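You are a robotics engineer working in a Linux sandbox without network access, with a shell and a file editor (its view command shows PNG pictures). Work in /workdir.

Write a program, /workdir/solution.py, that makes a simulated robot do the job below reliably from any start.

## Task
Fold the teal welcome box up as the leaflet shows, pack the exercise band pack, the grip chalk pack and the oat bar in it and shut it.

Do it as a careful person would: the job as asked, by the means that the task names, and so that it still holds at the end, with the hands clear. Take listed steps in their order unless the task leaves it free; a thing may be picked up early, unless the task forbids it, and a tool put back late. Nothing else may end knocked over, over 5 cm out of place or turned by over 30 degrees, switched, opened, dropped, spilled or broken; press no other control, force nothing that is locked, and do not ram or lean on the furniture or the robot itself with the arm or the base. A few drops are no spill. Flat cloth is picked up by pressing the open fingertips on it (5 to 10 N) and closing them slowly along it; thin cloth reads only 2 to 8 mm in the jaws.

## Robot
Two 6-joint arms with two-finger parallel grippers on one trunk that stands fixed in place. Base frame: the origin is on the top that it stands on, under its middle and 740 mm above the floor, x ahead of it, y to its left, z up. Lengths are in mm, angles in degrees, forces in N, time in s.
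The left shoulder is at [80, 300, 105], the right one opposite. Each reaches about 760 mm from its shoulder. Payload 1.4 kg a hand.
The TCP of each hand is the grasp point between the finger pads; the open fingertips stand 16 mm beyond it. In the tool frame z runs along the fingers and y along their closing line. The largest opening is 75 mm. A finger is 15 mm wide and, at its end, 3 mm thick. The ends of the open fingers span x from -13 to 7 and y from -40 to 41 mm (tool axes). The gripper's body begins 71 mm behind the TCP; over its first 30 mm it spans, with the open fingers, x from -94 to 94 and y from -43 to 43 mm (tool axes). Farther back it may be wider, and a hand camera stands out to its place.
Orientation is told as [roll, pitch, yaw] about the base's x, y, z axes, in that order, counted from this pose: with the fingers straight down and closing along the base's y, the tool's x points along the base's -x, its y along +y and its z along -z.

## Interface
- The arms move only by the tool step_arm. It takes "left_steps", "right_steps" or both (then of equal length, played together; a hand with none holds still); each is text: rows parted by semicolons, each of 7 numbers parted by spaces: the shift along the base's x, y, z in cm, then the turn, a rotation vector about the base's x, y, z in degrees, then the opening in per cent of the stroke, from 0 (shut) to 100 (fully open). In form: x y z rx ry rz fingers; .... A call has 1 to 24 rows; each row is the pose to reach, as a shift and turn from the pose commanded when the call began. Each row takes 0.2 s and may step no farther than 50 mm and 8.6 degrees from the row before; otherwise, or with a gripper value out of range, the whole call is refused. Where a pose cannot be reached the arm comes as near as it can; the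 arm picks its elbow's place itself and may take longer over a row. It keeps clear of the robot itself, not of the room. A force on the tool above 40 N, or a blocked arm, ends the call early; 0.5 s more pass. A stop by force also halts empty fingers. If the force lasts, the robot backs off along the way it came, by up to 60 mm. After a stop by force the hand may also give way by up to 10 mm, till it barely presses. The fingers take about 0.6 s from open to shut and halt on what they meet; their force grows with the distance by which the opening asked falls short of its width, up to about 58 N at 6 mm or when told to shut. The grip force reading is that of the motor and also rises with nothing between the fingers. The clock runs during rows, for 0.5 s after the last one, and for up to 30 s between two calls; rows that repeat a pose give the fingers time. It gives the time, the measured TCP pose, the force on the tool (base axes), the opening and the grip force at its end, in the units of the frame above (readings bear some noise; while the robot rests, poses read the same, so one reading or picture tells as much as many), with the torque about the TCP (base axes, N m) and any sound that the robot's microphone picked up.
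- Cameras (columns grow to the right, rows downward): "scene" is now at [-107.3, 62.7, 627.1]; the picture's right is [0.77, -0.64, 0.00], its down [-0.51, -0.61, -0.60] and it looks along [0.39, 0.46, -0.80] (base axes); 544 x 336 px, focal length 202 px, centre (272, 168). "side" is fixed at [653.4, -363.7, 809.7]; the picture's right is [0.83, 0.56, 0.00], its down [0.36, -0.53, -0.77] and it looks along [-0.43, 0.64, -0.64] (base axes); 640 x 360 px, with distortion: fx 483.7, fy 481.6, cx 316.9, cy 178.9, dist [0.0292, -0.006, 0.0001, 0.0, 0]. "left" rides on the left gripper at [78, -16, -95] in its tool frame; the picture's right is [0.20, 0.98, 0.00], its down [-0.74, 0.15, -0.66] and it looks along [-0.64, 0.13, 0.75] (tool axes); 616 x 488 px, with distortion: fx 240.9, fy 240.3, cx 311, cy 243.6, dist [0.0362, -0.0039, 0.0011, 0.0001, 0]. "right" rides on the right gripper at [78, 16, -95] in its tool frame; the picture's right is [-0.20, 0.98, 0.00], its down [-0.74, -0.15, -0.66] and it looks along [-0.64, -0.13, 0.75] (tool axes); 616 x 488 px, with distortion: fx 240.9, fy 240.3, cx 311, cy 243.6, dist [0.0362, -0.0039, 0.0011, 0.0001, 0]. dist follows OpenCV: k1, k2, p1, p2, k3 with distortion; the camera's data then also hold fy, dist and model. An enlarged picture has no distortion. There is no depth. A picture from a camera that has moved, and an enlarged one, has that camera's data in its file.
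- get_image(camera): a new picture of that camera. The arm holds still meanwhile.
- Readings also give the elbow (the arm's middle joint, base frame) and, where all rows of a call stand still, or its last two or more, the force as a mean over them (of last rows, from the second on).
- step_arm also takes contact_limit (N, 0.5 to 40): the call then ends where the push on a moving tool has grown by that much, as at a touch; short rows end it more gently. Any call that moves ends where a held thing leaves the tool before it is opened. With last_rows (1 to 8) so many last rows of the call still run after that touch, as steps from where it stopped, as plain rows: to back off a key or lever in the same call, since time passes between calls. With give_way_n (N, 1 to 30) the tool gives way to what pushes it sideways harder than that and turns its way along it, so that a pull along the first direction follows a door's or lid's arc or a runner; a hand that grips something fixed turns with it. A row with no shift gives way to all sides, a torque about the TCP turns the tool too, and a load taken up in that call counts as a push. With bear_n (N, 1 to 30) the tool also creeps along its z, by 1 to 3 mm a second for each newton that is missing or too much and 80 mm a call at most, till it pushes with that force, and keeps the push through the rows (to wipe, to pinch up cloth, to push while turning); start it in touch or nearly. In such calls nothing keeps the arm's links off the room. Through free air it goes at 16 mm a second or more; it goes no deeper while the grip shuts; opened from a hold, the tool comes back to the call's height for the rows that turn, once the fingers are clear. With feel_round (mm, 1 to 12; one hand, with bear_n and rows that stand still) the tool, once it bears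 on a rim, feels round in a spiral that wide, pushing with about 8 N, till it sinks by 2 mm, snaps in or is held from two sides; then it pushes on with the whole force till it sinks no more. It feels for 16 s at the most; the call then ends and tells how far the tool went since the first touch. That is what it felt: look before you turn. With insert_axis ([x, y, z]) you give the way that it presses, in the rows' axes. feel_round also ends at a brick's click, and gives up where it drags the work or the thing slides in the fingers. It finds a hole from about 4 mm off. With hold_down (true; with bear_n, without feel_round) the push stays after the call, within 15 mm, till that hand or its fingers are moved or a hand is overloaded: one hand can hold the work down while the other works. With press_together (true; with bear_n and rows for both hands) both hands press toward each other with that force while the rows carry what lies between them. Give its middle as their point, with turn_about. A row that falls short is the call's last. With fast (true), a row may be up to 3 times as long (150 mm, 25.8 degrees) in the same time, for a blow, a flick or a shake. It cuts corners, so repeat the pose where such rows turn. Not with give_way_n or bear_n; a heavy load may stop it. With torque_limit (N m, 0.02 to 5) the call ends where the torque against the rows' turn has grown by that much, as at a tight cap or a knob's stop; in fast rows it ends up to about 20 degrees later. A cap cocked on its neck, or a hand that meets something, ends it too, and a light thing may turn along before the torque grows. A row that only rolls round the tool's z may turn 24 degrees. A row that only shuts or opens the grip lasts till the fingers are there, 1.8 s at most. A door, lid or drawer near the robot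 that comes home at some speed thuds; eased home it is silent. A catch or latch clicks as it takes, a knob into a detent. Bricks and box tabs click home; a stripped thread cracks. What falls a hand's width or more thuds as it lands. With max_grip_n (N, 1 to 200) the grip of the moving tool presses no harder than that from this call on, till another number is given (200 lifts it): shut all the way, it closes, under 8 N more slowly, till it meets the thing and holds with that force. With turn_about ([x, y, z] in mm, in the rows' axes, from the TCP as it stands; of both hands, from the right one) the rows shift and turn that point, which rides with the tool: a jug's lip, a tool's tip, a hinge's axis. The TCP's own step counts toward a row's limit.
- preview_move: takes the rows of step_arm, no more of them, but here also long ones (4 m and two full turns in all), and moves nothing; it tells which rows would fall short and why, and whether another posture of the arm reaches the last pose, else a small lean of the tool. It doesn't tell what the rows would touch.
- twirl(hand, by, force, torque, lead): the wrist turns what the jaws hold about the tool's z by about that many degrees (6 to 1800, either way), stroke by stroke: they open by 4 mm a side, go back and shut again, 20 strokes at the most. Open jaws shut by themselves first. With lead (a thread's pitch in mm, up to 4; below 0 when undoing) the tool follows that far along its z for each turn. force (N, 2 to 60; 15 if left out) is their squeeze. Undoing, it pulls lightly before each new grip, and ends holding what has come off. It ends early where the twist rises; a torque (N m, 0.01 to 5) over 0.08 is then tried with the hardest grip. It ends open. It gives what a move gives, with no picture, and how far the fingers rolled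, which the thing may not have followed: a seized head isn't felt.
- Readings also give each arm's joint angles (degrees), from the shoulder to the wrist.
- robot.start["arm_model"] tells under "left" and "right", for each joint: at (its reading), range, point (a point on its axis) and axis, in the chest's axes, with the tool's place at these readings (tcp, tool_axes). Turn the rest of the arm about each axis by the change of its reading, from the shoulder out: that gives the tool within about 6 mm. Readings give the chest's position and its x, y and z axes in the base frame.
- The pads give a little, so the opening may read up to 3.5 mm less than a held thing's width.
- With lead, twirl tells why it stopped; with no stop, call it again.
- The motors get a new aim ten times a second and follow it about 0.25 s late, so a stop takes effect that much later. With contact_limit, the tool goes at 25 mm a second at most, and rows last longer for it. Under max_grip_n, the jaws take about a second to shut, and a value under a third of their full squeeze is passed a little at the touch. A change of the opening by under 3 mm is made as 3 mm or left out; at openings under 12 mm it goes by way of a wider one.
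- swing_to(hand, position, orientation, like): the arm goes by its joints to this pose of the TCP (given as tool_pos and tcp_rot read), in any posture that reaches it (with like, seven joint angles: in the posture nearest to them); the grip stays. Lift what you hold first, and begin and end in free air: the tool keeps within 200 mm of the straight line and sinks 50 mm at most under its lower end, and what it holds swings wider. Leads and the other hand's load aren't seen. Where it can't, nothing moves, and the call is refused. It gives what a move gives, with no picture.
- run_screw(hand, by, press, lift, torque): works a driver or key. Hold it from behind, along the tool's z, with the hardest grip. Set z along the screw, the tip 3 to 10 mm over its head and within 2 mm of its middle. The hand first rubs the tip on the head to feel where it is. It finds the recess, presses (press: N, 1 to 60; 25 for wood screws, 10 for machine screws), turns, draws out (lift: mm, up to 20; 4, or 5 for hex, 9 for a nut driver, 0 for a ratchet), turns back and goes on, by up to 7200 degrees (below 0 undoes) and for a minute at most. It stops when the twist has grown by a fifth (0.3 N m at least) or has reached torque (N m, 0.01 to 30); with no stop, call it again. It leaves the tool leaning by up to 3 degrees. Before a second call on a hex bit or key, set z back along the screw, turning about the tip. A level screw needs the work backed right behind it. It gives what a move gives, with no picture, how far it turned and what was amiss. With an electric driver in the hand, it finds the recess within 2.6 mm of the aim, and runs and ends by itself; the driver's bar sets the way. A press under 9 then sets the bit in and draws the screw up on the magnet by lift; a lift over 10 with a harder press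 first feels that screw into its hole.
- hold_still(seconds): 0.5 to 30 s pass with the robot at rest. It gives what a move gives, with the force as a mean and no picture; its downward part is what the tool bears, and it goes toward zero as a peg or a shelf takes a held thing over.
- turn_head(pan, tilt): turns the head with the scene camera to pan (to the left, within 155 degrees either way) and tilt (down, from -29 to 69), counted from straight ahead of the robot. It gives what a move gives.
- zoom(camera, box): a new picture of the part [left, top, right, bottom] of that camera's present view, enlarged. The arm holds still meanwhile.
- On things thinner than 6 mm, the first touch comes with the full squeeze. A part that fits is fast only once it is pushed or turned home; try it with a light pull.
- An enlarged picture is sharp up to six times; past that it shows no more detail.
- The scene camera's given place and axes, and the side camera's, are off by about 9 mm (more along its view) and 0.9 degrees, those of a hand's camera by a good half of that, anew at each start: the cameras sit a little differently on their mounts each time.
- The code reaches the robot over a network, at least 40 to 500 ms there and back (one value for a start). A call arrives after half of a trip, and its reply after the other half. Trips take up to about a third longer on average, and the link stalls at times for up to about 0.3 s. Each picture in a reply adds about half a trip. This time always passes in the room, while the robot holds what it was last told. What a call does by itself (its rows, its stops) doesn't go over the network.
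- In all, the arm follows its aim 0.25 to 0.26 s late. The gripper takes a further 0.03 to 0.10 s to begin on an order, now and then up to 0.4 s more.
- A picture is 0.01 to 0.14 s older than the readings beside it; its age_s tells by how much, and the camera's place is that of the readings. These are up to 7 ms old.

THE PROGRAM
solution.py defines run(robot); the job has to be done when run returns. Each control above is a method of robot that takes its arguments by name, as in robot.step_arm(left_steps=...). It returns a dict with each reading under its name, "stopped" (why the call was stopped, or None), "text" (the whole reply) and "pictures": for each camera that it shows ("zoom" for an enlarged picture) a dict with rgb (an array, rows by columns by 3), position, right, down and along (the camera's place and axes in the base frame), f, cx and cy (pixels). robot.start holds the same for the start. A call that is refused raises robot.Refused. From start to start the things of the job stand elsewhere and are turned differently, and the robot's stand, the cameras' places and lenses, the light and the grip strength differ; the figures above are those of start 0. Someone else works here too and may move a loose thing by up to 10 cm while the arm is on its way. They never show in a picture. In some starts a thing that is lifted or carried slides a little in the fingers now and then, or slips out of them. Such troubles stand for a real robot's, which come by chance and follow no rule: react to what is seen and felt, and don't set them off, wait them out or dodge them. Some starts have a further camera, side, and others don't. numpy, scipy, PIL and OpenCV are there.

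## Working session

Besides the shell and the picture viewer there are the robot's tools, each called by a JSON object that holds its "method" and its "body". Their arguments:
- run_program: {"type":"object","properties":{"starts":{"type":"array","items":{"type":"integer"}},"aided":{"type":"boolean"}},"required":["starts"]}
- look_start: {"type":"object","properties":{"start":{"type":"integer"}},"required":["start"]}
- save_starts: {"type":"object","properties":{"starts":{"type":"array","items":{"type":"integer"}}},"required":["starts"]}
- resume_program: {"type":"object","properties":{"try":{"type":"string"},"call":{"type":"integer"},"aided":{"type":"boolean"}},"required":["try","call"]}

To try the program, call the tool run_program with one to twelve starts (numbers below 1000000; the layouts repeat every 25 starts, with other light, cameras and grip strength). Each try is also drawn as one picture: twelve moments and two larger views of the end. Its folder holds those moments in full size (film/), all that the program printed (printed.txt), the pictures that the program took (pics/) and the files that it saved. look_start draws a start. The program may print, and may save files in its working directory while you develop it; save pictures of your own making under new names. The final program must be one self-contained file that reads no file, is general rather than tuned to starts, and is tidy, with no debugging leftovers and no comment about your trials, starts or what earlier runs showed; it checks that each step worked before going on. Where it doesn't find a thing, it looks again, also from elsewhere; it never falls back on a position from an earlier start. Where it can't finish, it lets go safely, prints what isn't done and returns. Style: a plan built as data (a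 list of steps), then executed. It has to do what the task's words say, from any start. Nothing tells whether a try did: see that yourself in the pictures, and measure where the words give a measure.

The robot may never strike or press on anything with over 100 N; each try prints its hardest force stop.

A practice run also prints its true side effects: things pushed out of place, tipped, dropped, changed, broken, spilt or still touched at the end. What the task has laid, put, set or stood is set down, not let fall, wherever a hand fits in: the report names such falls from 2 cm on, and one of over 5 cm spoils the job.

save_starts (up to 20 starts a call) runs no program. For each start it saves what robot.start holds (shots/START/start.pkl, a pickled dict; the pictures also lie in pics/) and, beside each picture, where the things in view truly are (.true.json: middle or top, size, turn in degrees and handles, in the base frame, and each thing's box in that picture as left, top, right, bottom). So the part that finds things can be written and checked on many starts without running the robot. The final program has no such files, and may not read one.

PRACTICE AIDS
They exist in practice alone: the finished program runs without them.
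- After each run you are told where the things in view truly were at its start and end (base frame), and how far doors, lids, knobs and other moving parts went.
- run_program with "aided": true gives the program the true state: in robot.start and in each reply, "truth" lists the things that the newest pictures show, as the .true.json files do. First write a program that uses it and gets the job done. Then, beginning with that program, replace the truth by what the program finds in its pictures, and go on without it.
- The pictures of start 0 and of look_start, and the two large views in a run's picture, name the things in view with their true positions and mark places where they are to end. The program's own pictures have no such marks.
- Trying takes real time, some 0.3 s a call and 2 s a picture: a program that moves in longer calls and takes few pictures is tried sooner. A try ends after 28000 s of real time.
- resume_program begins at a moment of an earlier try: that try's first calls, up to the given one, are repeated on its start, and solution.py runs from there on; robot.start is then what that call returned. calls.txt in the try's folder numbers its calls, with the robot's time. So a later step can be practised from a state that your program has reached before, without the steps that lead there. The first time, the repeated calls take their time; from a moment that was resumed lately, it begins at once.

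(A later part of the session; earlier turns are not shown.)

{"method": "run_program", "body": {"starts": [13,14,15,16,18,19,20,21,22,23,24,25], "aided": true}}

```text
start 13: the program ran to its end; ended at 1270 s after 575 calls; force stops 0; side effects: none; picture: runs/067_start13/film.png
truly, at the start (base frame, mm): teal welcome box middle [232.0, 243.0, 2.0], turned 90.0 degrees; exercise band pack middle [52.0, 560.0, 17.0], turned 99.0 degrees; teal welcome box inside top [228.0, 243.0, 3.0], turned 90.0 degrees; grip chalk pack middle [142.0, 568.0, 17.0], turned 95.0 degrees; oat bar middle [226.0, 575.0, 16.0], turned 92.0 degrees; teal welcome box front wall middle [314.0, 244.0, 2.0], turned to 0.0 degrees (shut 90.0, open 0.0); teal welcome box right front ear middle [313.0, 352.0, 2.0], turned to -0.0 degrees (shut 90.0, open 0.0); teal welcome box left front ear middle [313.0, 135.0, 2.0], turned to -0.0 degrees (shut 90.0, open 0.0); teal welcome box right outer wall middle [232.0, 361.0, 2.0], turned to -0.0 degrees (shut 90.0, open 0.0); teal welcome box right wall top middle [232.0, 393.0, 2.0], turned to 0.0 degrees (shut 90.0, open 0.0); teal welcome box right inner wall middle [231.0, 425.0, 2.0], turned to 0.0 degrees (shut 90.0, open 0.0); teal welcome box left outer wall middle [232.0, 126.0, 2.0], turned to -0.0 degrees (shut 90.0, open 0.0); teal welcome box back wall middle [148.0, 243.0, 2.0], turned to -0.0 degrees (shut 90.0, open 0.0); teal welcome box right back ear middle [150.0, 352.0, 2.0], turned to 0.0 degrees (shut 90.0, open 0.0); teal welcome box left wall top middle [232.0, 94.0, 2.0], turned to 0.0 degrees (shut 90.0, open 0.0); teal welcome box left inner wall middle [232.0, 62.0, 2.0], turned to 0.0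 degrees (shut 90.0, open 0.0)
truly, at the end (base frame, mm): teal welcome box middle [254.0, -9.0, 2.0], turned -90.0 degrees; exercise band pack middle [256.0, 0.0, 12.0], turned -90.0 degrees; teal welcome box inside top [258.0, -9.0, 3.0], turned -90.0 degrees; grip chalk pack middle [257.0, -9.0, 29.0], turned -90.0 degrees; oat bar middle [256.0, -2.0, 45.0], turned -90.0 degrees; teal welcome box left wall top middle [254.0, 76.0, 60.0], turned to 88.2 degrees (shut 90.0, open 0.0); teal welcome box left outer wall middle [254.0, 79.0, 31.0], turned to 89.5 degrees (shut 90.0, open 0.0); teal welcome box left front ear middle [224.0, 76.0, 29.0], turned to 89.5 degrees (shut 90.0, open 0.0); teal welcome box left inner wall middle [254.0, 72.0, 31.0], turned to 91.1 degrees (shut 90.0, open 0.0); teal welcome box left back ear middle [284.0, 76.0, 29.0], turned to 89.5 degrees (shut 90.0, open 0.0); teal welcome box left lid wing middle [255.0, 63.0, 37.0], turned to 103.2 degrees (shut 90.0, open 0.0); teal welcome box lid middle [255.0, -9.0, 57.0], turned to 91.5 degrees (shut 90.0, open 0.0); teal welcome box tuck flap middle [203.0, -9.0, 29.0], turned to 88.1 degrees (shut 90.0, open 0.0); teal welcome box front wall middle [200.0, -9.0, 30.0], turned to 89.3 degrees (shut 90.0, open 0.0); teal welcome box back wall middle [308.0, -9.0, 31.0], turned to 91.0 degrees (shut 90.0, open 0.0); teal welcome box right wall top middle [254.0, -94.0, 60.0], turned to 89.3 degrees (shut 90.0, open 0.0)
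truly, parts that move: teal welcome box front wall turns from 90 (shut) to 0 (open) degrees: 0 at the start, 0 to 140.3 on the way, 89.3 at the end; teal welcome box right front ear turns from 90 (shut) to 0 (open) degrees: -0 at the start, -8 to 156.7 on the way, 89.5 at the end; teal welcome box left front ear turns from 90 (shut) to 0 (open) degrees: -0 at the start, -8 to 155.6 on the way, 89.5 at the end; teal welcome box right outer wall turns from 90 (shut) to 0 (open) degrees: -0 at the start, -0 to 90.5 on the way, 89.5 at the end; teal welcome box right wall top turns from 90 (shut) to 0 (open) degrees: 0 at the start, 0 to 98.1 on the way, 89.3 at the end; teal welcome box right inner wall turns from 90 (shut) to 0 (open) degrees: 0 at the start, 0 to 108 on the way, 90 at the end; teal welcome box left outer wall turns from 90 (shut) to 0 (open) degrees: -0 at the start, -0.5 to 90.6 on the way, 89.5 at the end; teal welcome box back wall turns from 90 (shut) to 0 (open) degrees: -0 at the start, -0 to 133 on the way, 91 at the end
                                                                                                                                                                                                                                                                                                                                                                                                                                                                                                                                                                                                                                                                                                                                                                                                                                                                                                                                                                                                                                                                                                                                                                                                                                                                                                                                                                                           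                                                                                                                                                                                                                                                                                                                                                                                                                                                                                                                                                                                                                                                                                                                                                                                          
CRASH error("OpenCV(4.12.0) /io/opencv/modules/imgproc/src/imgwarp.cpp:1703: error: (-215:Assertion failed) !_map1.empty() in function 'remap'\n") | FAILED 15 shut the lid
box 254,-9,2 y0 t0 bw=91 fw=89 lbe=90 lfe=90 liw=91 llw=103 low=90 lwt=88 l=92 rbe?=90 rfe?=90 riw?=90 rlw?=101 row?=90 rwt=89 tf=88 exerc [256.   0.  12.] y-90 t0 grip  [257.  -9.  29.] y-90 t0 oat b [256.  -2.  45.] y-90 t0

start 14: the program ran to its end; ended at 1106 s after 503 calls; force stops 0; side effects: none; picture: runs/067_start14/film.png
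truly, at the start (base frame, mm): teal welcome box middle [237.0, 230.0, 2.0], turned 96.0 degrees; exercise band pack middle [61.0, 606.0, 17.0], turned 81.0 degrees; teal welcome box inside top [233.0, 230.0, 3.0], turned 96.0 degrees; grip chalk pack middle [149.0, 586.0, 17.0], turned 78.0 degrees; oat bar middle [232.0, 568.0, 16.0], turned 74.0 degrees; teal welcome box front wall middle [319.0, 239.0, 2.0], turned to 0.0 degrees (shut 90.0, open 0.0); teal welcome box right front ear middle [306.0, 347.0, 2.0], turned to -0.0 degrees (shut 90.0, open 0.0); teal welcome box left front ear middle [329.0, 131.0, 2.0], turned to -0.0 degrees (shut 90.0, open 0.0); teal welcome box right outer wall middle [224.0, 347.0, 2.0], turned to -0.0 degrees (shut 90.0, open 0.0); teal welcome box right wall top middle [220.0, 379.0, 2.0], turned to 0.0 degrees (shut 90.0, open 0.0); teal welcome box right inner wall middle [217.0, 411.0, 2.0], turned to 0.0 degrees (shut 90.0, open 0.0); teal welcome box left outer wall middle [249.0, 113.0, 2.0], turned to -0.0 degrees (shut 90.0, open 0.0); teal welcome box back wall middle [154.0, 221.0, 2.0], turned to -0.0 degrees (shut 90.0, open 0.0); teal welcome box right back ear middle [144.0, 329.0, 2.0], turned to 0.0 degrees (shut 90.0, open 0.0); teal welcome box left wall top middle [253.0, 81.0, 2.0], turned to 0.0 degrees (shut 90.0, open 0.0); teal welcome box left inner wall middle [256.0, 50.0, 2.0], turned to 0.0 degrees (shut 90.0, open 0.0)
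truly, at the end (base frame, mm): teal welcome box middle [256.0, -2.0, 2.0], turned -89.0 degrees; exercise band pack middle [256.0, 4.0, 12.0], turned -89.0 degrees; teal welcome box inside top [260.0, -2.0, 3.0], turned -89.0 degrees; grip chalk pack middle [149.0, 586.0, 17.0], turned 78.0 degrees; oat bar middle [232.0, 568.0, 16.0], turned 74.0 degrees; teal welcome box right wall top middle [258.0, -87.0, 60.0], turned to 88.7 degrees (shut 90.0, open 0.0); teal welcome box right outer wall middle [258.0, -91.0, 31.0], turned to 89.5 degrees (shut 90.0, open 0.0); teal welcome box right front ear middle [228.0, -88.0, 29.0], turned to 89.5 degrees (shut 90.0, open 0.0); teal welcome box right lid wing middle [315.0, -99.0, 113.0], turned to -0.7 degrees (shut 90.0, open 0.0); teal welcome box left wall top middle [255.0, 83.0, 60.0], turned to 87.9 degrees (shut 90.0, open 0.0); teal welcome box left lid wing middle [311.0, 97.0, 113.0], turned to 0.3 degrees (shut 90.0, open 0.0); teal welcome box left outer wall middle [255.0, 86.0, 31.0], turned to 89.5 degrees (shut 90.0, open 0.0); teal welcome box right inner wall middle [258.0, -83.0, 31.0], turned to 90.6 degrees (shut 90.0, open 0.0); teal welcome box left front ear middle [224.0, 82.0, 29.0], turned to 89.5 degrees (shut 90.0, open 0.0); teal welcome box right back ear middle [289.0, -87.0, 30.0], turned to 89.5 degrees (shut 90.0, open 0.0); teal welcome box left inner wall middle [255.0, 79.0, 31.0], turned to 91.4 degrees (shut 90.0, open 0.0)
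truly, parts that move: teal welcome box front wall turns from 90 (shut) to 0 (open) degrees: 0 at the start, 0 to 140.3 on the way, 89.2 at the end; teal welcome box right front ear turns from 90 (shut) to 0 (open) degrees: -0 at the start, -8.1 to 158.5 on the way, 89.5 at the end; teal welcome box left front ear turns from 90 (shut) to 0 (open) degrees: -0 at the start, -8.1 to 153.8 on the way, 89.5 at the end; teal welcome box right outer wall turns from 90 (shut) to 0 (open) degrees: -0 at the start, -0 to 90.6 on the way, 89.5 at the end; teal welcome box right wall top turns from 90 (shut) to 0 (open) degrees: 0 at the start, 0 to 98.2 on the way, 88.7 at the end; teal welcome box right inner wall turns from 90 (shut) to 0 (open) degrees: 0 at the start, 0 to 108.3 on the way, 90.6 at the end; teal welcome box left outer wall turns from 90 (shut) to 0 (open) degrees: -0 at the start, -0.6 to 90.5 on the way, 89.5 at the end; teal welcome box back wall turns from 90 (shut) to 0 (open) degrees: -0 at the start, -0.1 to 134.8 on the way, 89.2 at the end
                                                                                                                                                                                                                                                                                                                                                                                                                                                                                                                                                                                                                                                                                                                                                                                                                                                                                                                                                                                                                                                                                                                                                                                                                                                                                                                                                                             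                                                                                                                                                                                                                                                                                                                                                                                                                                                                                                                                                                                                                                              
retry#414 the exercise band pack does not lie flat in the box | retry#435 the exercise band pack does not lie flat in the box | retry#456 the exercise band pack does not lie flat in the box | retry#477 the exercise band pack does not lie flat in the box | retry#498 the exercise band pack does not lie flat in the box | FAILED 9 pack the exercise band pack
box 256,-2,2 y1 t0 bw?=89 fw?=89 lbe?=90 lfe=90 liw=91 low=90 lwt=88 rbe=90 rfe=90 riw=91 row=90 rwt=89 exerc [256.   4.  12.] y-89 t0 grip  [149. 586.  17.] y78 t0 oat b [232. 568.  16.] y74 t0

start 15: the program ran to its end; ended at 1177 s after 488 calls; force stops 0; side effects: none; picture: runs/067_start15/film.png
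truly, at the start (base frame, mm): teal welcome box middle [207.0, 192.0, 2.0], turned 106.0 degrees; exercise band pack middle [26.0, 548.0, 17.0], turned 102.0 degrees; teal welcome box inside top [203.0, 191.0, 3.0], turned 106.0 degrees; grip chalk pack middle [115.0, 560.0, 17.0], turned 98.0 degrees; oat bar middle [199.0, 572.0, 16.0], turned 95.0 degrees; teal welcome box front wall middle [286.0, 216.0, 2.0], turned to 0.0 degrees (shut 90.0, open 0.0); teal welcome box right front ear middle [255.0, 320.0, 2.0], turned to -0.0 degrees (shut 90.0, open 0.0); teal welcome box left front ear middle [316.0, 111.0, 2.0], turned to -0.0 degrees (shut 90.0, open 0.0); teal welcome box right outer wall middle [174.0, 305.0, 2.0], turned to -0.0 degrees (shut 90.0, open 0.0); teal welcome box right wall top middle [165.0, 336.0, 2.0], turned to 0.0 degrees (shut 90.0, open 0.0); teal welcome box right inner wall middle [156.0, 367.0, 2.0], turned to 0.0 degrees (shut 90.0, open 0.0); teal welcome box left outer wall middle [240.0, 80.0, 2.0], turned to -0.0 degrees (shut 90.0, open 0.0); teal welcome box left wall top middle [249.0, 49.0, 2.0], turned to 0.0 degrees (shut 90.0, open 0.0); teal welcome box back wall middle [127.0, 169.0, 2.0], turned to -0.0 degrees (shut 90.0, open 0.0); teal welcome box right back ear middle [98.0, 274.0, 2.0], turned to 0.0 degrees (shut 90.0, open 0.0); teal welcome box left inner wall middle [258.0, 18.0, 2.0], turned to 0.0 degrees (shut 90.0, open 0.0)
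truly, at the end (base frame, mm): teal welcome box middle [251.0, -4.0, 2.0], turned -88.0 degrees; exercise band pack middle [251.0, 1.0, 12.0], turned -89.0 degrees; teal welcome box inside top [255.0, -4.0, 3.0], turned -88.0 degrees; grip chalk pack middle [115.0, 560.0, 16.0], turned 98.0 degrees; oat bar middle [199.0, 572.0, 16.0], turned 95.0 degrees; teal welcome box right wall top middle [253.0, -89.0, 60.0], turned to 88.0 degrees (shut 90.0, open 0.0); teal welcome box right outer wall middle [253.0, -93.0, 31.0], turned to 89.5 degrees (shut 90.0, open 0.0); teal welcome box right lid wing middle [310.0, -101.0, 113.0], turned to -0.6 degrees (shut 90.0, open 0.0); teal welcome box left lid wing middle [305.0, 96.0, 113.0], turned to 0.2 degrees (shut 90.0, open 0.0); teal welcome box right front ear middle [222.0, -90.0, 30.0], turned to 89.5 degrees (shut 90.0, open 0.0); teal welcome box left wall top middle [248.0, 81.0, 60.0], turned to 87.7 degrees (shut 90.0, open 0.0); teal welcome box left outer wall middle [248.0, 84.0, 31.0], turned to 89.5 degrees (shut 90.0, open 0.0); teal welcome box right inner wall middle [253.0, -85.0, 31.0], turned to 91.3 degrees (shut 90.0, open 0.0); teal welcome box right back ear middle [284.0, -88.0, 30.0], turned to 89.5 degrees (shut 90.0, open 0.0); teal welcome box left front ear middle [218.0, 80.0, 30.0], turned to 89.5 degrees (shut 90.0, open 0.0); teal welcome box left back ear middle [279.0, 82.0, 30.0], turned to 89.5 degrees (shut 90.0, open 0.0)
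truly, parts that move: teal welcome box front wall turns from 90 (shut) to 0 (open) degrees: 0 at the start, 0 to 140.3 on the way, 89.2 at the end; teal welcome box right front ear turns from 90 (shut) to 0 (open) degrees: -0 at the start, -8 to 157.5 on the way, 89.5 at the end; teal welcome box left front ear turns from 90 (shut) to 0 (open) degrees: -0 at the start, -8 to 157.1 on the way, 89.5 at the end; teal welcome box right outer wall turns from 90 (shut) to 0 (open) degrees: -0 at the start, -0 to 90.6 on the way, 89.5 at the end; teal welcome box right wall top turns from 90 (shut) to 0 (open) degrees: 0 at the start, 0 to 98.1 on the way, 88 at the end; teal welcome box right inner wall turns from 90 (shut) to 0 (open) degrees: 0 at the start, 0 to 108.4 on the way, 91.3 at the end; teal welcome box left outer wall turns from 90 (shut) to 0 (open) degrees: -0 at the start, -0.5 to 90.6 on the way, 89.5 at the end; teal welcome box left wall top turns from 90 (shut) to 0 (open) degrees: 0 at the start, 0 to 95.3 on the way, 87.7 at the end
                                                                                                                                                                                                                                                                                                                                                                                                                                                                                                                                                                                                                                                                                                                                                                                                                                                                                                                                                                                                                                                                                                                                                                                                                                                                                                                                                                                    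                                                                                                                                                                                                                                                                                                                                                                                                                                                                                                                                                                                                                                       
retry#396 the exercise band pack does not lie flat in the box | retry#418 the exercise band pack does not lie flat in the box | retry#440 the exercise band pack does not lie flat in the box | retry#462 the exercise band pack does not lie flat in the box | retry#483 the exercise band pack does not lie flat in the box | FAILED 9 pack the exercise band pack
box 251,-4,2 y2 t0 bw?=89 fw?=89 lbe=90 lfe=90 liw?=92 low=90 lwt=88 rbe=90 rfe=90 riw=91 row=90 rwt=88 exerc [251.   1.  12.] y-89 t0 grip  [115. 560.  16.] y98 t0 oat b [199. 572.  16.] y95 t0

start 16: the program ran to its end; ended at 1128 s after 524 calls; force stops 0; side effects: none; picture: runs/067_start16/film.png
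truly, at the start (base frame, mm): teal welcome box middle [215.0, 245.0, 2.0], turned 84.0 degrees; exercise band pack middle [57.0, 518.0, 17.0], turned 107.0 degrees; teal welcome box inside top [211.0, 245.0, 3.0], turned 84.0 degrees; grip chalk pack middle [145.0, 538.0, 17.0], turned 103.0 degrees; oat bar middle [227.0, 557.0, 16.0], turned 100.0 degrees; teal welcome box right front ear middle [307.0, 344.0, 2.0], turned to -0.0 degrees (shut 90.0, open 0.0); teal welcome box front wall middle [297.0, 236.0, 2.0], turned to 0.0 degrees (shut 90.0, open 0.0); teal welcome box right outer wall middle [227.0, 361.0, 2.0], turned to -0.0 degrees (shut 90.0, open 0.0); teal welcome box right wall top middle [230.0, 394.0, 2.0], turned to 0.0 degrees (shut 90.0, open 0.0); teal welcome box left front ear middle [285.0, 128.0, 2.0], turned to -0.0 degrees (shut 90.0, open 0.0); teal welcome box right inner wall middle [233.0, 425.0, 2.0], turned to 0.0 degrees (shut 90.0, open 0.0); teal welcome box left outer wall middle [203.0, 128.0, 2.0], turned to -0.0 degrees (shut 90.0, open 0.0); teal welcome box right back ear middle [145.0, 361.0, 2.0], turned to 0.0 degrees (shut 90.0, open 0.0); teal welcome box back wall middle [132.0, 253.0, 2.0], turned to -0.0 degrees (shut 90.0, open 0.0); teal welcome box left wall top middle [200.0, 95.0, 2.0], turned to 0.0 degrees (shut 90.0, open 0.0); teal welcome box left inner wall middle [197.0, 64.0, 2.0], turned to 0.0 degrees (shut 90.0, open 0.0)
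truly, at the end (base frame, mm): teal welcome box middle [254.0, 2.0, 2.0], turned -88.0 degrees; exercise band pack middle [255.0, 10.0, 12.0], turned -88.0 degrees; teal welcome box inside top [258.0, 2.0, 3.0], turned -88.0 degrees; grip chalk pack middle [145.0, 538.0, 17.0], turned 103.0 degrees; oat bar middle [228.0, 557.0, 16.0], turned 100.0 degrees; welcome box board middle [150.0, 539.0, 4.0], turned 103.0 degrees; teal welcome box left lid wing middle [307.0, 103.0, 113.0], turned to 0.1 degrees (shut 90.0, open 0.0); teal welcome box left wall top middle [250.0, 87.0, 60.0], turned to 86.3 degrees (shut 90.0, open 0.0); teal welcome box left outer wall middle [250.0, 91.0, 31.0], turned to 89.5 degrees (shut 90.0, open 0.0); teal welcome box right wall top middle [257.0, -83.0, 60.0], turned to 90.1 degrees (shut 90.0, open 0.0); teal welcome box right outer wall middle [258.0, -86.0, 31.0], turned to 89.5 degrees (shut 90.0, open 0.0); teal welcome box right lid wing middle [315.0, -94.0, 113.0], turned to -0.8 degrees (shut 90.0, open 0.0); teal welcome box right front ear middle [227.0, -84.0, 30.0], turned to 89.5 degrees (shut 90.0, open 0.0); teal welcome box left front ear middle [220.0, 86.0, 30.0], turned to 89.5 degrees (shut 90.0, open 0.0); teal welcome box left back ear middle [281.0, 89.0, 30.0], turned to 89.5 degrees (shut 90.0, open 0.0); teal welcome box left inner wall middle [251.0, 84.0, 31.0], turned to 93.0 degrees (shut 90.0, open 0.0)
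truly, parts that move: teal welcome box right front ear turns from 90 (shut) to 0 (open) degrees: -0 at the start, -8.2 to 155.9 on the way, 89.5 at the end; teal welcome box front wall turns from 90 (shut) to 0 (open) degrees: 0 at the start, 0 to 140.4 on the way, 89.1 at the end; teal welcome box right outer wall turns from 90 (shut) to 0 (open) degrees: -0 at the start, -0 to 90.5 on the way, 89.5 at the end; teal welcome box right wall top turns from 90 (shut) to 0 (open) degrees: 0 at the start, 0 to 99.2 on the way, 90.1 at the end; teal welcome box left front ear turns from 90 (shut) to 0 (open) degrees: -0 at the start, -8.2 to 155.6 on the way, 89.5 at the end; teal welcome box right inner wall turns from 90 (shut) to 0 (open) degrees: 0 at the start, 0 to 104.8 on the way, 89.2 at the end; teal welcome box left outer wall turns from 90 (shut) to 0 (open) degrees: -0 at the start, -0.6 to 90.5 on the way, 89.5 at the end; teal welcome box right back ear turns from 90 (shut) to 0 (open) degrees: 0 at the start, 0 to 159 on the way, 89.5 at the end
                                                                                                                                                                                                                                                                                                                                                                                                                                                                                                                                                                                                                                                                                                                                                                                                                                                                                                                                                                                                                                                                                                                                                                                                                                                                                                                                                                              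                                                                                                                                                                                                                                                                                                                                                                                                                                                                                                                                                                                                                                           
retry#430 the exercise band pack does not lie flat in the box | retry#452 the exercise band pack does not lie flat in the box | retry#475 the exercise band pack does not lie flat in the box | retry#497 the exercise band pack does not lie flat in the box | retry#519 the exercise band pack does not lie flat in the box | FAILED 9 pack the exercise band pack
box 254,2,2 y2 t0 bw?=89 fw?=89 lbe=90 lfe=90 liw=93 low=90 lwt=86 rbe?=90 rfe=90 riw?=89 row=90 rwt=90 exerc [255.  10.  12.] y-88 t0 grip  [145. 538.  17.] y103 t0 oat b [228. 557.  16.] y100 t0

start 18: the program ran to its end; ended at 1272 s after 586 calls; force stops 0; side effects: none; picture: runs/067_start18/film.png
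truly, at the start (base frame, mm): teal welcome box middle [224.0, 242.0, 2.0], turned 76.0 degrees; exercise band pack middle [44.0, 579.0, 17.0], turned 88.0 degrees; teal welcome box inside top [220.0, 243.0, 3.0], turned 76.0 degrees; grip chalk pack middle [133.0, 569.0, 17.0], turned 84.0 degrees; oat bar middle [218.0, 560.0, 16.0], turned 81.0 degrees; teal welcome box right front ear middle [330.0, 328.0, 2.0], turned to -0.0 degrees (shut 90.0, open 0.0); teal welcome box front wall middle [305.0, 222.0, 2.0], turned to 0.0 degrees (shut 90.0, open 0.0); teal welcome box right outer wall middle [253.0, 356.0, 2.0], turned to -0.0 degrees (shut 90.0, open 0.0); teal welcome box right wall top middle [261.0, 388.0, 2.0], turned to 0.0 degrees (shut 90.0, open 0.0); teal welcome box right inner wall middle [268.0, 419.0, 2.0], turned to 0.0 degrees (shut 90.0, open 0.0); teal welcome box left front ear middle [277.0, 117.0, 2.0], turned to -0.0 degrees (shut 90.0, open 0.0); teal welcome box right back ear middle [171.0, 368.0, 2.0], turned to 0.0 degrees (shut 90.0, open 0.0); teal welcome box back wall middle [144.0, 263.0, 2.0], turned to -0.0 degrees (shut 90.0, open 0.0); teal welcome box left outer wall middle [196.0, 128.0, 2.0], turned to -0.0 degrees (shut 90.0, open 0.0); teal welcome box left wall top middle [188.0, 97.0, 2.0], turned to 0.0 degrees (shut 90.0, open 0.0); teal welcome box left back ear middle [119.0, 157.0, 2.0], turned to 0.0 degrees (shut 90.0, open 0.0)
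truly, at the end (base frame, mm): teal welcome box middle [254.0, 0.0, 2.0], turned -91.0 degrees; exercise band pack middle [255.0, 6.0, 12.0], turned -91.0 degrees; teal welcome box inside top [258.0, 0.0, 3.0], turned -91.0 degrees; grip chalk pack middle [255.0, 6.0, 29.0], turned -91.0 degrees; oat bar middle [257.0, 9.0, 45.0], turned -92.0 degrees; teal welcome box left wall top middle [255.0, 85.0, 60.0], turned to 87.9 degrees (shut 90.0, open 0.0); teal welcome box left outer wall middle [256.0, 89.0, 31.0], turned to 89.5 degrees (shut 90.0, open 0.0); teal welcome box left front ear middle [225.0, 86.0, 29.0], turned to 89.5 degrees (shut 90.0, open 0.0); teal welcome box left inner wall middle [255.0, 81.0, 31.0], turned to 91.4 degrees (shut 90.0, open 0.0); teal welcome box left back ear middle [285.0, 84.0, 29.0], turned to 89.5 degrees (shut 90.0, open 0.0); teal welcome box left lid wing middle [256.0, 72.0, 37.0], turned to 103.2 degrees (shut 90.0, open 0.0); teal welcome box lid middle [254.0, 0.0, 57.0], turned to 91.5 degrees (shut 90.0, open 0.0); teal welcome box tuck flap middle [202.0, 1.0, 29.0], turned to 88.0 degrees (shut 90.0, open 0.0); teal welcome box front wall middle [199.0, 1.0, 30.0], turned to 89.4 degrees (shut 90.0, open 0.0); teal welcome box back wall middle [307.0, -1.0, 31.0], turned to 91.0 degrees (shut 90.0, open 0.0); teal welcome box right wall top middle [252.0, -85.0, 60.0], turned to 90.3 degrees (shut 90.0, open 0.0)
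truly, parts that move: teal welcome box right front ear turns from 90 (shut) to 0 (open) degrees: -0 at the start, -8.3 to 157.7 on the way, 89.5 at the end; teal welcome box front wall turns from 90 (shut) to 0 (open) degrees: 0 at the start, 0 to 140.4 on the way, 89.4 at the end; teal welcome box right outer wall turns from 90 (shut) to 0 (open) degrees: -0 at the start, -0 to 90.5 on the way, 89.5 at the end; teal welcome box right wall top turns from 90 (shut) to 0 (open) degrees: 0 at the start, 0 to 99.1 on the way, 90.3 at the end; teal welcome box right inner wall turns from 90 (shut) to 0 (open) degrees: 0 at the start, 0 to 106.7 on the way, 89 at the end; teal welcome box left front ear turns from 90 (shut) to 0 (open) degrees: -0 at the start, -8.3 to 155.2 on the way, 89.5 at the end; teal welcome box right back ear turns from 90 (shut) to 0 (open) degrees: 0 at the start, 0 to 158.1 on the way, 89.5 at the end; teal welcome box back wall turns from 90 (shut) to 0 (open) degrees: -0 at the start, -0 to 133.3 on the way, 91 at the end
                                                                                                                                                                                                                                                                                                                                                                                                                                                                                                                                                                                                                                                                                                                                                                                                                                                                                                                                                                                                                                                                                                                                                                                                                                                                                                                                                                                       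                                                                                                                                                                                                                                                                                                                                                                                                                                                                                                                                                                                                                                                                                                                                                                                              
CRASH error("OpenCV(4.12.0) /io/opencv/modules/imgproc/src/imgwarp.cpp:1703: error: (-215:Assertion failed) !_map1.empty() in function 'remap'\n") | FAILED 15 shut the lid
box 254,0,2 y-1 t0 bw=91 fw=89 lbe=90 lfe=90 liw=91 llw=103 low=90 lwt=88 l=92 rbe?=90 rfe?=90 riw?=89 rlw?=103 row?=90 rwt=90 tf=88 exerc [255.   6.  12.] y-91 t0 grip  [255.   6.  29.] y-91 t0 oat b [257.   9.  45.] y-92 t0

start 19: the program ran to its end; ended at 1235 s after 558 calls; force stops 0; side effects: none; picture: runs/067_start19/film.png
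truly, at the start (base frame, mm): teal welcome box middle [210.0, 212.0, 2.0], turned 116.0 degrees; exercise band pack middle [10.0, 587.0, 17.0], turned 85.0 degrees; teal welcome box inside top [206.0, 210.0, 3.0], turned 116.0 degrees; grip chalk pack middle [99.0, 573.0, 17.0], turned 81.0 degrees; oat bar middle [183.0, 560.0, 16.0], turned 78.0 degrees; teal welcome box front wall middle [284.0, 247.0, 2.0], turned to 0.0 degrees (shut 90.0, open 0.0); teal welcome box left front ear middle [330.0, 149.0, 2.0], turned to -0.0 degrees (shut 90.0, open 0.0); teal welcome box right front ear middle [236.0, 345.0, 2.0], turned to -0.0 degrees (shut 90.0, open 0.0); teal welcome box left outer wall middle [261.0, 106.0, 2.0], turned to -0.0 degrees (shut 90.0, open 0.0); teal welcome box right outer wall middle [159.0, 317.0, 2.0], turned to -0.0 degrees (shut 90.0, open 0.0); teal welcome box left wall top middle [275.0, 76.0, 2.0], turned to 0.0 degrees (shut 90.0, open 0.0); teal welcome box right wall top middle [145.0, 347.0, 2.0], turned to 0.0 degrees (shut 90.0, open 0.0); teal welcome box left inner wall middle [288.0, 48.0, 2.0], turned to 0.0 degrees (shut 90.0, open 0.0); teal welcome box right inner wall middle [131.0, 375.0, 2.0], turned to 0.0 degrees (shut 90.0, open 0.0); teal welcome box back wall middle [135.0, 176.0, 2.0], turned to -0.0 degrees (shut 90.0, open 0.0); teal welcome box left back ear middle [183.0, 78.0, 2.0], turned to 0.0 degrees (shut 90.0, open 0.0)
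truly, at the end (base frame, mm): teal welcome box middle [251.0, 1.0, 2.0], turned -90.0 degrees; exercise band pack middle [253.0, 10.0, 12.0], turned -90.0 degrees; teal welcome box inside top [255.0, 1.0, 3.0], turned -90.0 degrees; grip chalk pack middle [252.0, 9.0, 29.0], turned -90.0 degrees; oat bar middle [250.0, 12.0, 45.0], turned -90.0 degrees; teal welcome box left wall top middle [251.0, 86.0, 60.0], turned to 87.3 degrees (shut 90.0, open 0.0); teal welcome box left outer wall middle [251.0, 90.0, 31.0], turned to 89.5 degrees (shut 90.0, open 0.0); teal welcome box left front ear middle [220.0, 86.0, 29.0], turned to 89.5 degrees (shut 90.0, open 0.0); teal welcome box left inner wall middle [251.0, 82.0, 31.0], turned to 92.0 degrees (shut 90.0, open 0.0); teal welcome box left back ear middle [281.0, 86.0, 29.0], turned to 89.5 degrees (shut 90.0, open 0.0); teal welcome box left lid wing middle [252.0, 74.0, 36.0], turned to 101.9 degrees (shut 90.0, open 0.0); teal welcome box lid middle [252.0, 1.0, 57.0], turned to 91.5 degrees (shut 90.0, open 0.0); teal welcome box tuck flap middle [200.0, 1.0, 29.0], turned to 88.0 degrees (shut 90.0, open 0.0); teal welcome box front wall middle [197.0, 1.0, 30.0], turned to 89.4 degrees (shut 90.0, open 0.0); teal welcome box back wall middle [305.0, 1.0, 31.0], turned to 91.0 degrees (shut 90.0, open 0.0); teal welcome box right wall top middle [252.0, -84.0, 60.0], turned to 88.5 degrees (shut 90.0, open 0.0)
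truly, parts that move: teal welcome box front wall turns from 90 (shut) to 0 (open) degrees: 0 at the start, 0 to 140.7 on the way, 89.4 at the end; teal welcome box left front ear turns from 90 (shut) to 0 (open) degrees: -0 at the start, -8.8 to 154.6 on the way, 89.5 at the end; teal welcome box right front ear turns from 90 (shut) to 0 (open) degrees: -0 at the start, -8.8 to 157.8 on the way, 89.5 at the end; teal welcome box left outer wall turns from 90 (shut) to 0 (open) degrees: -0 at the start, -0.5 to 90.5 on the way, 89.5 at the end; teal welcome box right outer wall turns from 90 (shut) to 0 (open) degrees: -0 at the start, -0 to 90.5 on the way, 89.5 at the end; teal welcome box left wall top turns from 90 (shut) to 0 (open) degrees: 0 at the start, -0.1 to 89.6 on the way, 87.3 at the end; teal welcome box right wall top turns from 90 (shut) to 0 (open) degrees: 0 at the start, 0 to 98.8 on the way, 88.5 at the end; teal welcome box left inner wall turns from 90 (shut) to 0 (open) degrees: 0 at the start, 0 to 107.9 on the way, 92 at the end
                                                                                                                                                                                                                                                                                                                                                                                                                                                                                                                                                                                                                                                                                                                                                                                                                                                                                                                                                                                                                                                                                                                                                                                                                                                                                                                                                                              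                                                                                                                                                                                                                                                                                                                                                                                                                                                                                                                                                                                                                                                                                                                                                                                                        
CRASH error("OpenCV(4.12.0) /io/opencv/modules/imgproc/src/imgwarp.cpp:1703: error: (-215:Assertion failed) !_map1.empty() in function 'remap'\n") | FAILED 15 shut the lid
box 251,1,2 y0 t0 bw=91 fw=89 lbe=90 lfe=90 liw=92 llw=102 low=90 lwt=87 l=92 rbe?=90 rfe?=90 riw?=91 rlw?=103 row?=90 rwt=88 tf=88 exerc [253.  10.  12.] y-90 t0 grip  [252.   9.  29.] y-90 t0 oat b [250.  12.  45.] y-90 t0

start 20: the program ran to its end; ended at 1290 s after 590 calls; force stops 0; side effects: none; picture: runs/067_start20/film.png
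truly, at the start (base frame, mm): teal welcome box middle [200.0, 211.0, 2.0], turned 78.0 degrees; exercise band pack middle [36.0, 607.0, 17.0], turned 81.0 degrees; teal welcome box inside top [196.0, 211.0, 3.0], turned 78.0 degrees; grip chalk pack middle [123.0, 588.0, 17.0], turned 78.0 degrees; oat bar middle [206.0, 569.0, 16.0], turned 74.0 degrees; teal welcome box right front ear middle [303.0, 299.0, 2.0], turned to -0.0 degrees (shut 90.0, open 0.0); teal welcome box front wall middle [281.0, 193.0, 2.0], turned to 0.0 degrees (shut 90.0, open 0.0); teal welcome box right outer wall middle [225.0, 325.0, 2.0], turned to -0.0 degrees (shut 90.0, open 0.0); teal welcome box right wall top middle [232.0, 357.0, 2.0], turned to 0.0 degrees (shut 90.0, open 0.0); teal welcome box right inner wall middle [239.0, 388.0, 2.0], turned to 0.0 degrees (shut 90.0, open 0.0); teal welcome box left front ear middle [257.0, 87.0, 2.0], turned to -0.0 degrees (shut 90.0, open 0.0); teal welcome box right back ear middle [144.0, 334.0, 2.0], turned to 0.0 degrees (shut 90.0, open 0.0); teal welcome box back wall middle [119.0, 228.0, 2.0], turned to -0.0 degrees (shut 90.0, open 0.0); teal welcome box left outer wall middle [175.0, 96.0, 2.0], turned to -0.0 degrees (shut 90.0, open 0.0); teal welcome box left wall top middle [169.0, 64.0, 2.0], turned to 0.0 degrees (shut 90.0, open 0.0); teal welcome box right lid wing middle [60.0, 342.0, 2.0], turned to 0.0 degrees (shut 90.0, open 0.0)
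truly, at the end (base frame, mm): teal welcome box middle [234.0, -5.0, 2.0], turned -89.0 degrees; exercise band pack middle [237.0, 1.0, 12.0], turned -89.0 degrees; teal welcome box inside top [238.0, -5.0, 3.0], turned -89.0 degrees; grip chalk pack middle [237.0, 0.0, 29.0], turned -90.0 degrees; oat bar middle [238.0, -3.0, 45.0], turned -90.0 degrees; teal welcome box left wall top middle [232.0, 80.0, 60.0], turned to 88.6 degrees (shut 90.0, open 0.0); teal welcome box left outer wall middle [232.0, 84.0, 31.0], turned to 89.5 degrees (shut 90.0, open 0.0); teal welcome box left inner wall middle [232.0, 77.0, 31.0], turned to 90.7 degrees (shut 90.0, open 0.0); teal welcome box left back ear middle [262.0, 81.0, 29.0], turned to 89.5 degrees (shut 90.0, open 0.0); teal welcome box left front ear middle [201.0, 80.0, 29.0], turned to 89.5 degrees (shut 90.0, open 0.0); teal welcome box left lid wing middle [233.0, 67.0, 37.0], turned to 103.1 degrees (shut 90.0, open 0.0); teal welcome box lid middle [234.0, -5.0, 57.0], turned to 91.5 degrees (shut 90.0, open 0.0); teal welcome box back wall middle [287.0, -3.0, 31.0], turned to 91.0 degrees (shut 90.0, open 0.0); teal welcome box tuck flap middle [182.0, -6.0, 29.0], turned to 88.0 degrees (shut 90.0, open 0.0); teal welcome box front wall middle [179.0, -6.0, 30.0], turned to 89.4 degrees (shut 90.0, open 0.0); teal welcome box right wall top middle [236.0, -90.0, 60.0], turned to 88.2 degrees (shut 90.0, open 0.0)
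truly, parts that move: teal welcome box right front ear turns from 90 (shut) to 0 (open) degrees: -0 at the start, -8.1 to 160 on the way, 89.5 at the end; teal welcome box front wall turns from 90 (shut) to 0 (open) degrees: 0 at the start, 0 to 140.4 on the way, 89.4 at the end; teal welcome box right outer wall turns from 90 (shut) to 0 (open) degrees: -0 at the start, -0 to 90.5 on the way, 89.5 at the end; teal welcome box right wall top turns from 90 (shut) to 0 (open) degrees: 0 at the start, 0 to 98.2 on the way, 88.2 at the end; teal welcome box right inner wall turns from 90 (shut) to 0 (open) degrees: 0 at the start, 0 to 108 on the way, 91.1 at the end; teal welcome box left front ear turns from 90 (shut) to 0 (open) degrees: -0 at the start, -8.1 to 156 on the way, 89.5 at the end; teal welcome box right back ear turns from 90 (shut) to 0 (open) degrees: 0 at the start, -0.4 to 159.2 on the way, 89.5 at the end; teal welcome box back wall turns from 90 (shut) to 0 (open) degrees: -0 at the start, -0.1 to 134.5 on the way, 91 at the end
                                                                                                                                                                                                                                                                                                                                                                                                                                                                                                                                                                                                                                                                                                                                                                                                                                                                                                                                                                                                                                                                                                                                                                                                                                                                                                                                                                                      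                                                                                                                                                                                                                                                                                                                                                                                                                                                                                                                                                                                                                                                                                                                                
retry#412 the exercise band pack does not lie flat in the box | CRASH error("OpenCV(4.12.0) /io/opencv/modules/imgproc/src/imgwarp.cpp:1703: error: (-215:Assertion failed) !_map1.empty() in function 'remap'\n") | FAILED 15 shut the lid
box 234,-5,2 y1 t0 bw=91 fw=89 lbe=90 lfe=90 liw=91 llw=103 low=90 lwt=89 l=92 rbe?=90 rfe?=90 riw?=91 rlw?=97 row?=90 rwt=88 tf=88 exerc [237.   1.  12.] y-89 t0 grip  [237.   0.  29.] y-90 t0 oat b [238.  -3.  45.] y-90 t0

start 21: the program ran to its end; ended at 1313 s after 575 calls; force stops 0; side effects: none; picture: runs/067_start21/film.png
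truly, at the start (base frame, mm): teal welcome box middle [233.0, 217.0, 2.0], turned 74.0 degrees; exercise band pack middle [37.0, 510.0, 17.0], turned 103.0 degrees; teal welcome box inside top [229.0, 218.0, 3.0], turned 74.0 degrees; grip chalk pack middle [126.0, 525.0, 17.0], turned 99.0 degrees; oat bar middle [210.0, 538.0, 16.0], turned 96.0 degrees; teal welcome box right front ear middle [341.0, 299.0, 2.0], turned to -0.0 degrees (shut 90.0, open 0.0); teal welcome box front wall middle [313.0, 195.0, 2.0], turned to 0.0 degrees (shut 90.0, open 0.0); teal welcome box right outer wall middle [265.0, 330.0, 2.0], turned to -0.0 degrees (shut 90.0, open 0.0); teal welcome box right wall top middle [274.0, 361.0, 2.0], turned to 0.0 degrees (shut 90.0, open 0.0); teal welcome box right inner wall middle [283.0, 392.0, 2.0], turned to 0.0 degrees (shut 90.0, open 0.0); teal welcome box right back ear middle [184.0, 344.0, 2.0], turned to 0.0 degrees (shut 90.0, open 0.0); teal welcome box left front ear middle [282.0, 90.0, 2.0], turned to -0.0 degrees (shut 90.0, open 0.0); teal welcome box back wall middle [153.0, 240.0, 2.0], turned to -0.0 degrees (shut 90.0, open 0.0); teal welcome box left outer wall middle [201.0, 104.0, 2.0], turned to -0.0 degrees (shut 90.0, open 0.0); teal welcome box left wall top middle [192.0, 73.0, 2.0], turned to 0.0 degrees (shut 90.0, open 0.0); teal welcome box right lid wing middle [101.0, 357.0, 2.0], turned to 0.0 degrees (shut 90.0, open 0.0)
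truly, at the end (base frame, mm): teal welcome box middle [251.0, -1.0, 2.0], turned -90.0 degrees; exercise band pack middle [253.0, -1.0, 12.0], turned -91.0 degrees; teal welcome box inside top [255.0, -1.0, 3.0], turned -90.0 degrees; grip chalk pack middle [252.0, 3.0, 28.0], turned -90.0 degrees; oat bar middle [252.0, 1.0, 45.0], turned -90.0 degrees; teal welcome box left wall top middle [251.0, 84.0, 60.0], turned to 87.8 degrees (shut 90.0, open 0.0); teal welcome box left outer wall middle [251.0, 88.0, 31.0], turned to 89.5 degrees (shut 90.0, open 0.0); teal welcome box left front ear middle [221.0, 84.0, 29.0], turned to 89.5 degrees (shut 90.0, open 0.0); teal welcome box left inner wall middle [251.0, 81.0, 31.0], turned to 91.5 degrees (shut 90.0, open 0.0); teal welcome box left back ear middle [281.0, 84.0, 29.0], turned to 89.5 degrees (shut 90.0, open 0.0); teal welcome box left lid wing middle [252.0, 71.0, 37.0], turned to 103.1 degrees (shut 90.0, open 0.0); teal welcome box lid middle [251.0, -1.0, 58.0], turned to 90.8 degrees (shut 90.0, open 0.0); teal welcome box tuck flap middle [200.0, -1.0, 30.0], turned to 88.8 degrees (shut 90.0, open 0.0); teal welcome box front wall middle [197.0, -1.0, 30.0], turned to 89.3 degrees (shut 90.0, open 0.0); teal welcome box back wall middle [304.0, -1.0, 31.0], turned to 91.1 degrees (shut 90.0, open 0.0); teal welcome box right wall top middle [251.0, -86.0, 60.0], turned to 89.7 degrees (shut 90.0, open 0.0)
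truly, parts that move: teal welcome box right front ear turns from 90 (shut) to 0 (open) degrees: -0 at the start, -8.5 to 156.3 on the way, 89.5 at the end; teal welcome box front wall turns from 90 (shut) to 0 (open) degrees: 0 at the start, 0 to 140.5 on the way, 89.3 at the end; teal welcome box right outer wall turns from 90 (shut) to 0 (open) degrees: -0 at the start, -0 to 90.5 on the way, 89.5 at the end; teal welcome box right wall top turns from 90 (shut) to 0 (open) degrees: 0 at the start, 0 to 98.6 on the way, 89.7 at the end; teal welcome box right inner wall turns from 90 (shut) to 0 (open) degrees: 0 at the start, 0 to 106.7 on the way, 89.6 at the end; teal welcome box right back ear turns from 90 (shut) to 0 (open) degrees: 0 at the start, -0.4 to 162.3 on the way, 89.7 at the end; teal welcome box left front ear turns from 90 (shut) to 0 (open) degrees: -0 at the start, -8.5 to 154.8 on the way, 89.5 at the end; teal welcome box back wall turns from 90 (shut) to 0 (open) degrees: -0 at the start, -0.1 to 134.5 on the way, 91.1 at the end
                                                                                                                                                                                                                                                                                                                                                                                                                                                                                                                                                                                                                                                                                                                                                                                                                                                                                                                                                                                                                                                                                                                                                                                                                                                                                                                                                                              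                                                                                                                                                                                                                                                                                                                                                                                                                                                                                                                                                                                                                                                                                                                                                                                                       
CRASH error("OpenCV(4.12.0) /io/opencv/modules/imgproc/src/imgwarp.cpp:1703: error: (-215:Assertion failed) !_map1.empty() in function 'remap'\n") | FAILED 15 shut the lid
box 251,-1,2 y0 t0 bw=91 fw=89 lbe=90 lfe=90 liw=92 llw=103 low=90 lwt=88 l=91 rbe?=90 rfe?=90 riw?=90 rlw?=100 row?=90 rwt=90 tf=89 exerc [253.  -1.  12.] y-91 t0 grip  [252.   3.  28.] y-90 t0 oat b [252.   1.  45.] y-90 t0

start 22: the program ran to its end; ended at 1389 s after 584 calls; force stops 0; side effects: none; picture: runs/067_start22/film.png
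truly, at the start (base frame, mm): teal welcome box middle [249.0, 231.0, 2.0], turned 77.0 degrees; exercise band pack middle [18.0, 621.0, 17.0], turned 74.0 degrees; teal welcome box inside top [245.0, 232.0, 3.0], turned 77.0 degrees; grip chalk pack middle [103.0, 591.0, 17.0], turned 71.0 degrees; oat bar middle [183.0, 563.0, 16.0], turned 67.0 degrees; teal welcome box right front ear middle [353.0, 319.0, 2.0], turned to -0.0 degrees (shut 90.0, open 0.0); teal welcome box front wall middle [329.0, 213.0, 2.0], turned to -0.0 degrees (shut 90.0, open 0.0); teal welcome box right outer wall middle [275.0, 346.0, 2.0], turned to -0.0 degrees (shut 90.0, open 0.0); teal welcome box right wall top middle [282.0, 377.0, 2.0], turned to 0.0 degrees (shut 90.0, open 0.0); teal welcome box right inner wall middle [290.0, 408.0, 2.0], turned to 0.0 degrees (shut 90.0, open 0.0); teal welcome box left front ear middle [304.0, 107.0, 2.0], turned to -0.0 degrees (shut 90.0, open 0.0); teal welcome box right back ear middle [194.0, 355.0, 2.0], turned to 0.0 degrees (shut 90.0, open 0.0); teal welcome box back wall middle [168.0, 250.0, 2.0], turned to -0.0 degrees (shut 90.0, open 0.0); teal welcome box left outer wall middle [222.0, 117.0, 2.0], turned to -0.0 degrees (shut 90.0, open 0.0); teal welcome box left wall top middle [215.0, 85.0, 2.0], turned to 0.0 degrees (shut 90.0, open 0.0); teal welcome box left back ear middle [145.0, 144.0, 2.0], turned to 0.0 degrees (shut 90.0, open 0.0)
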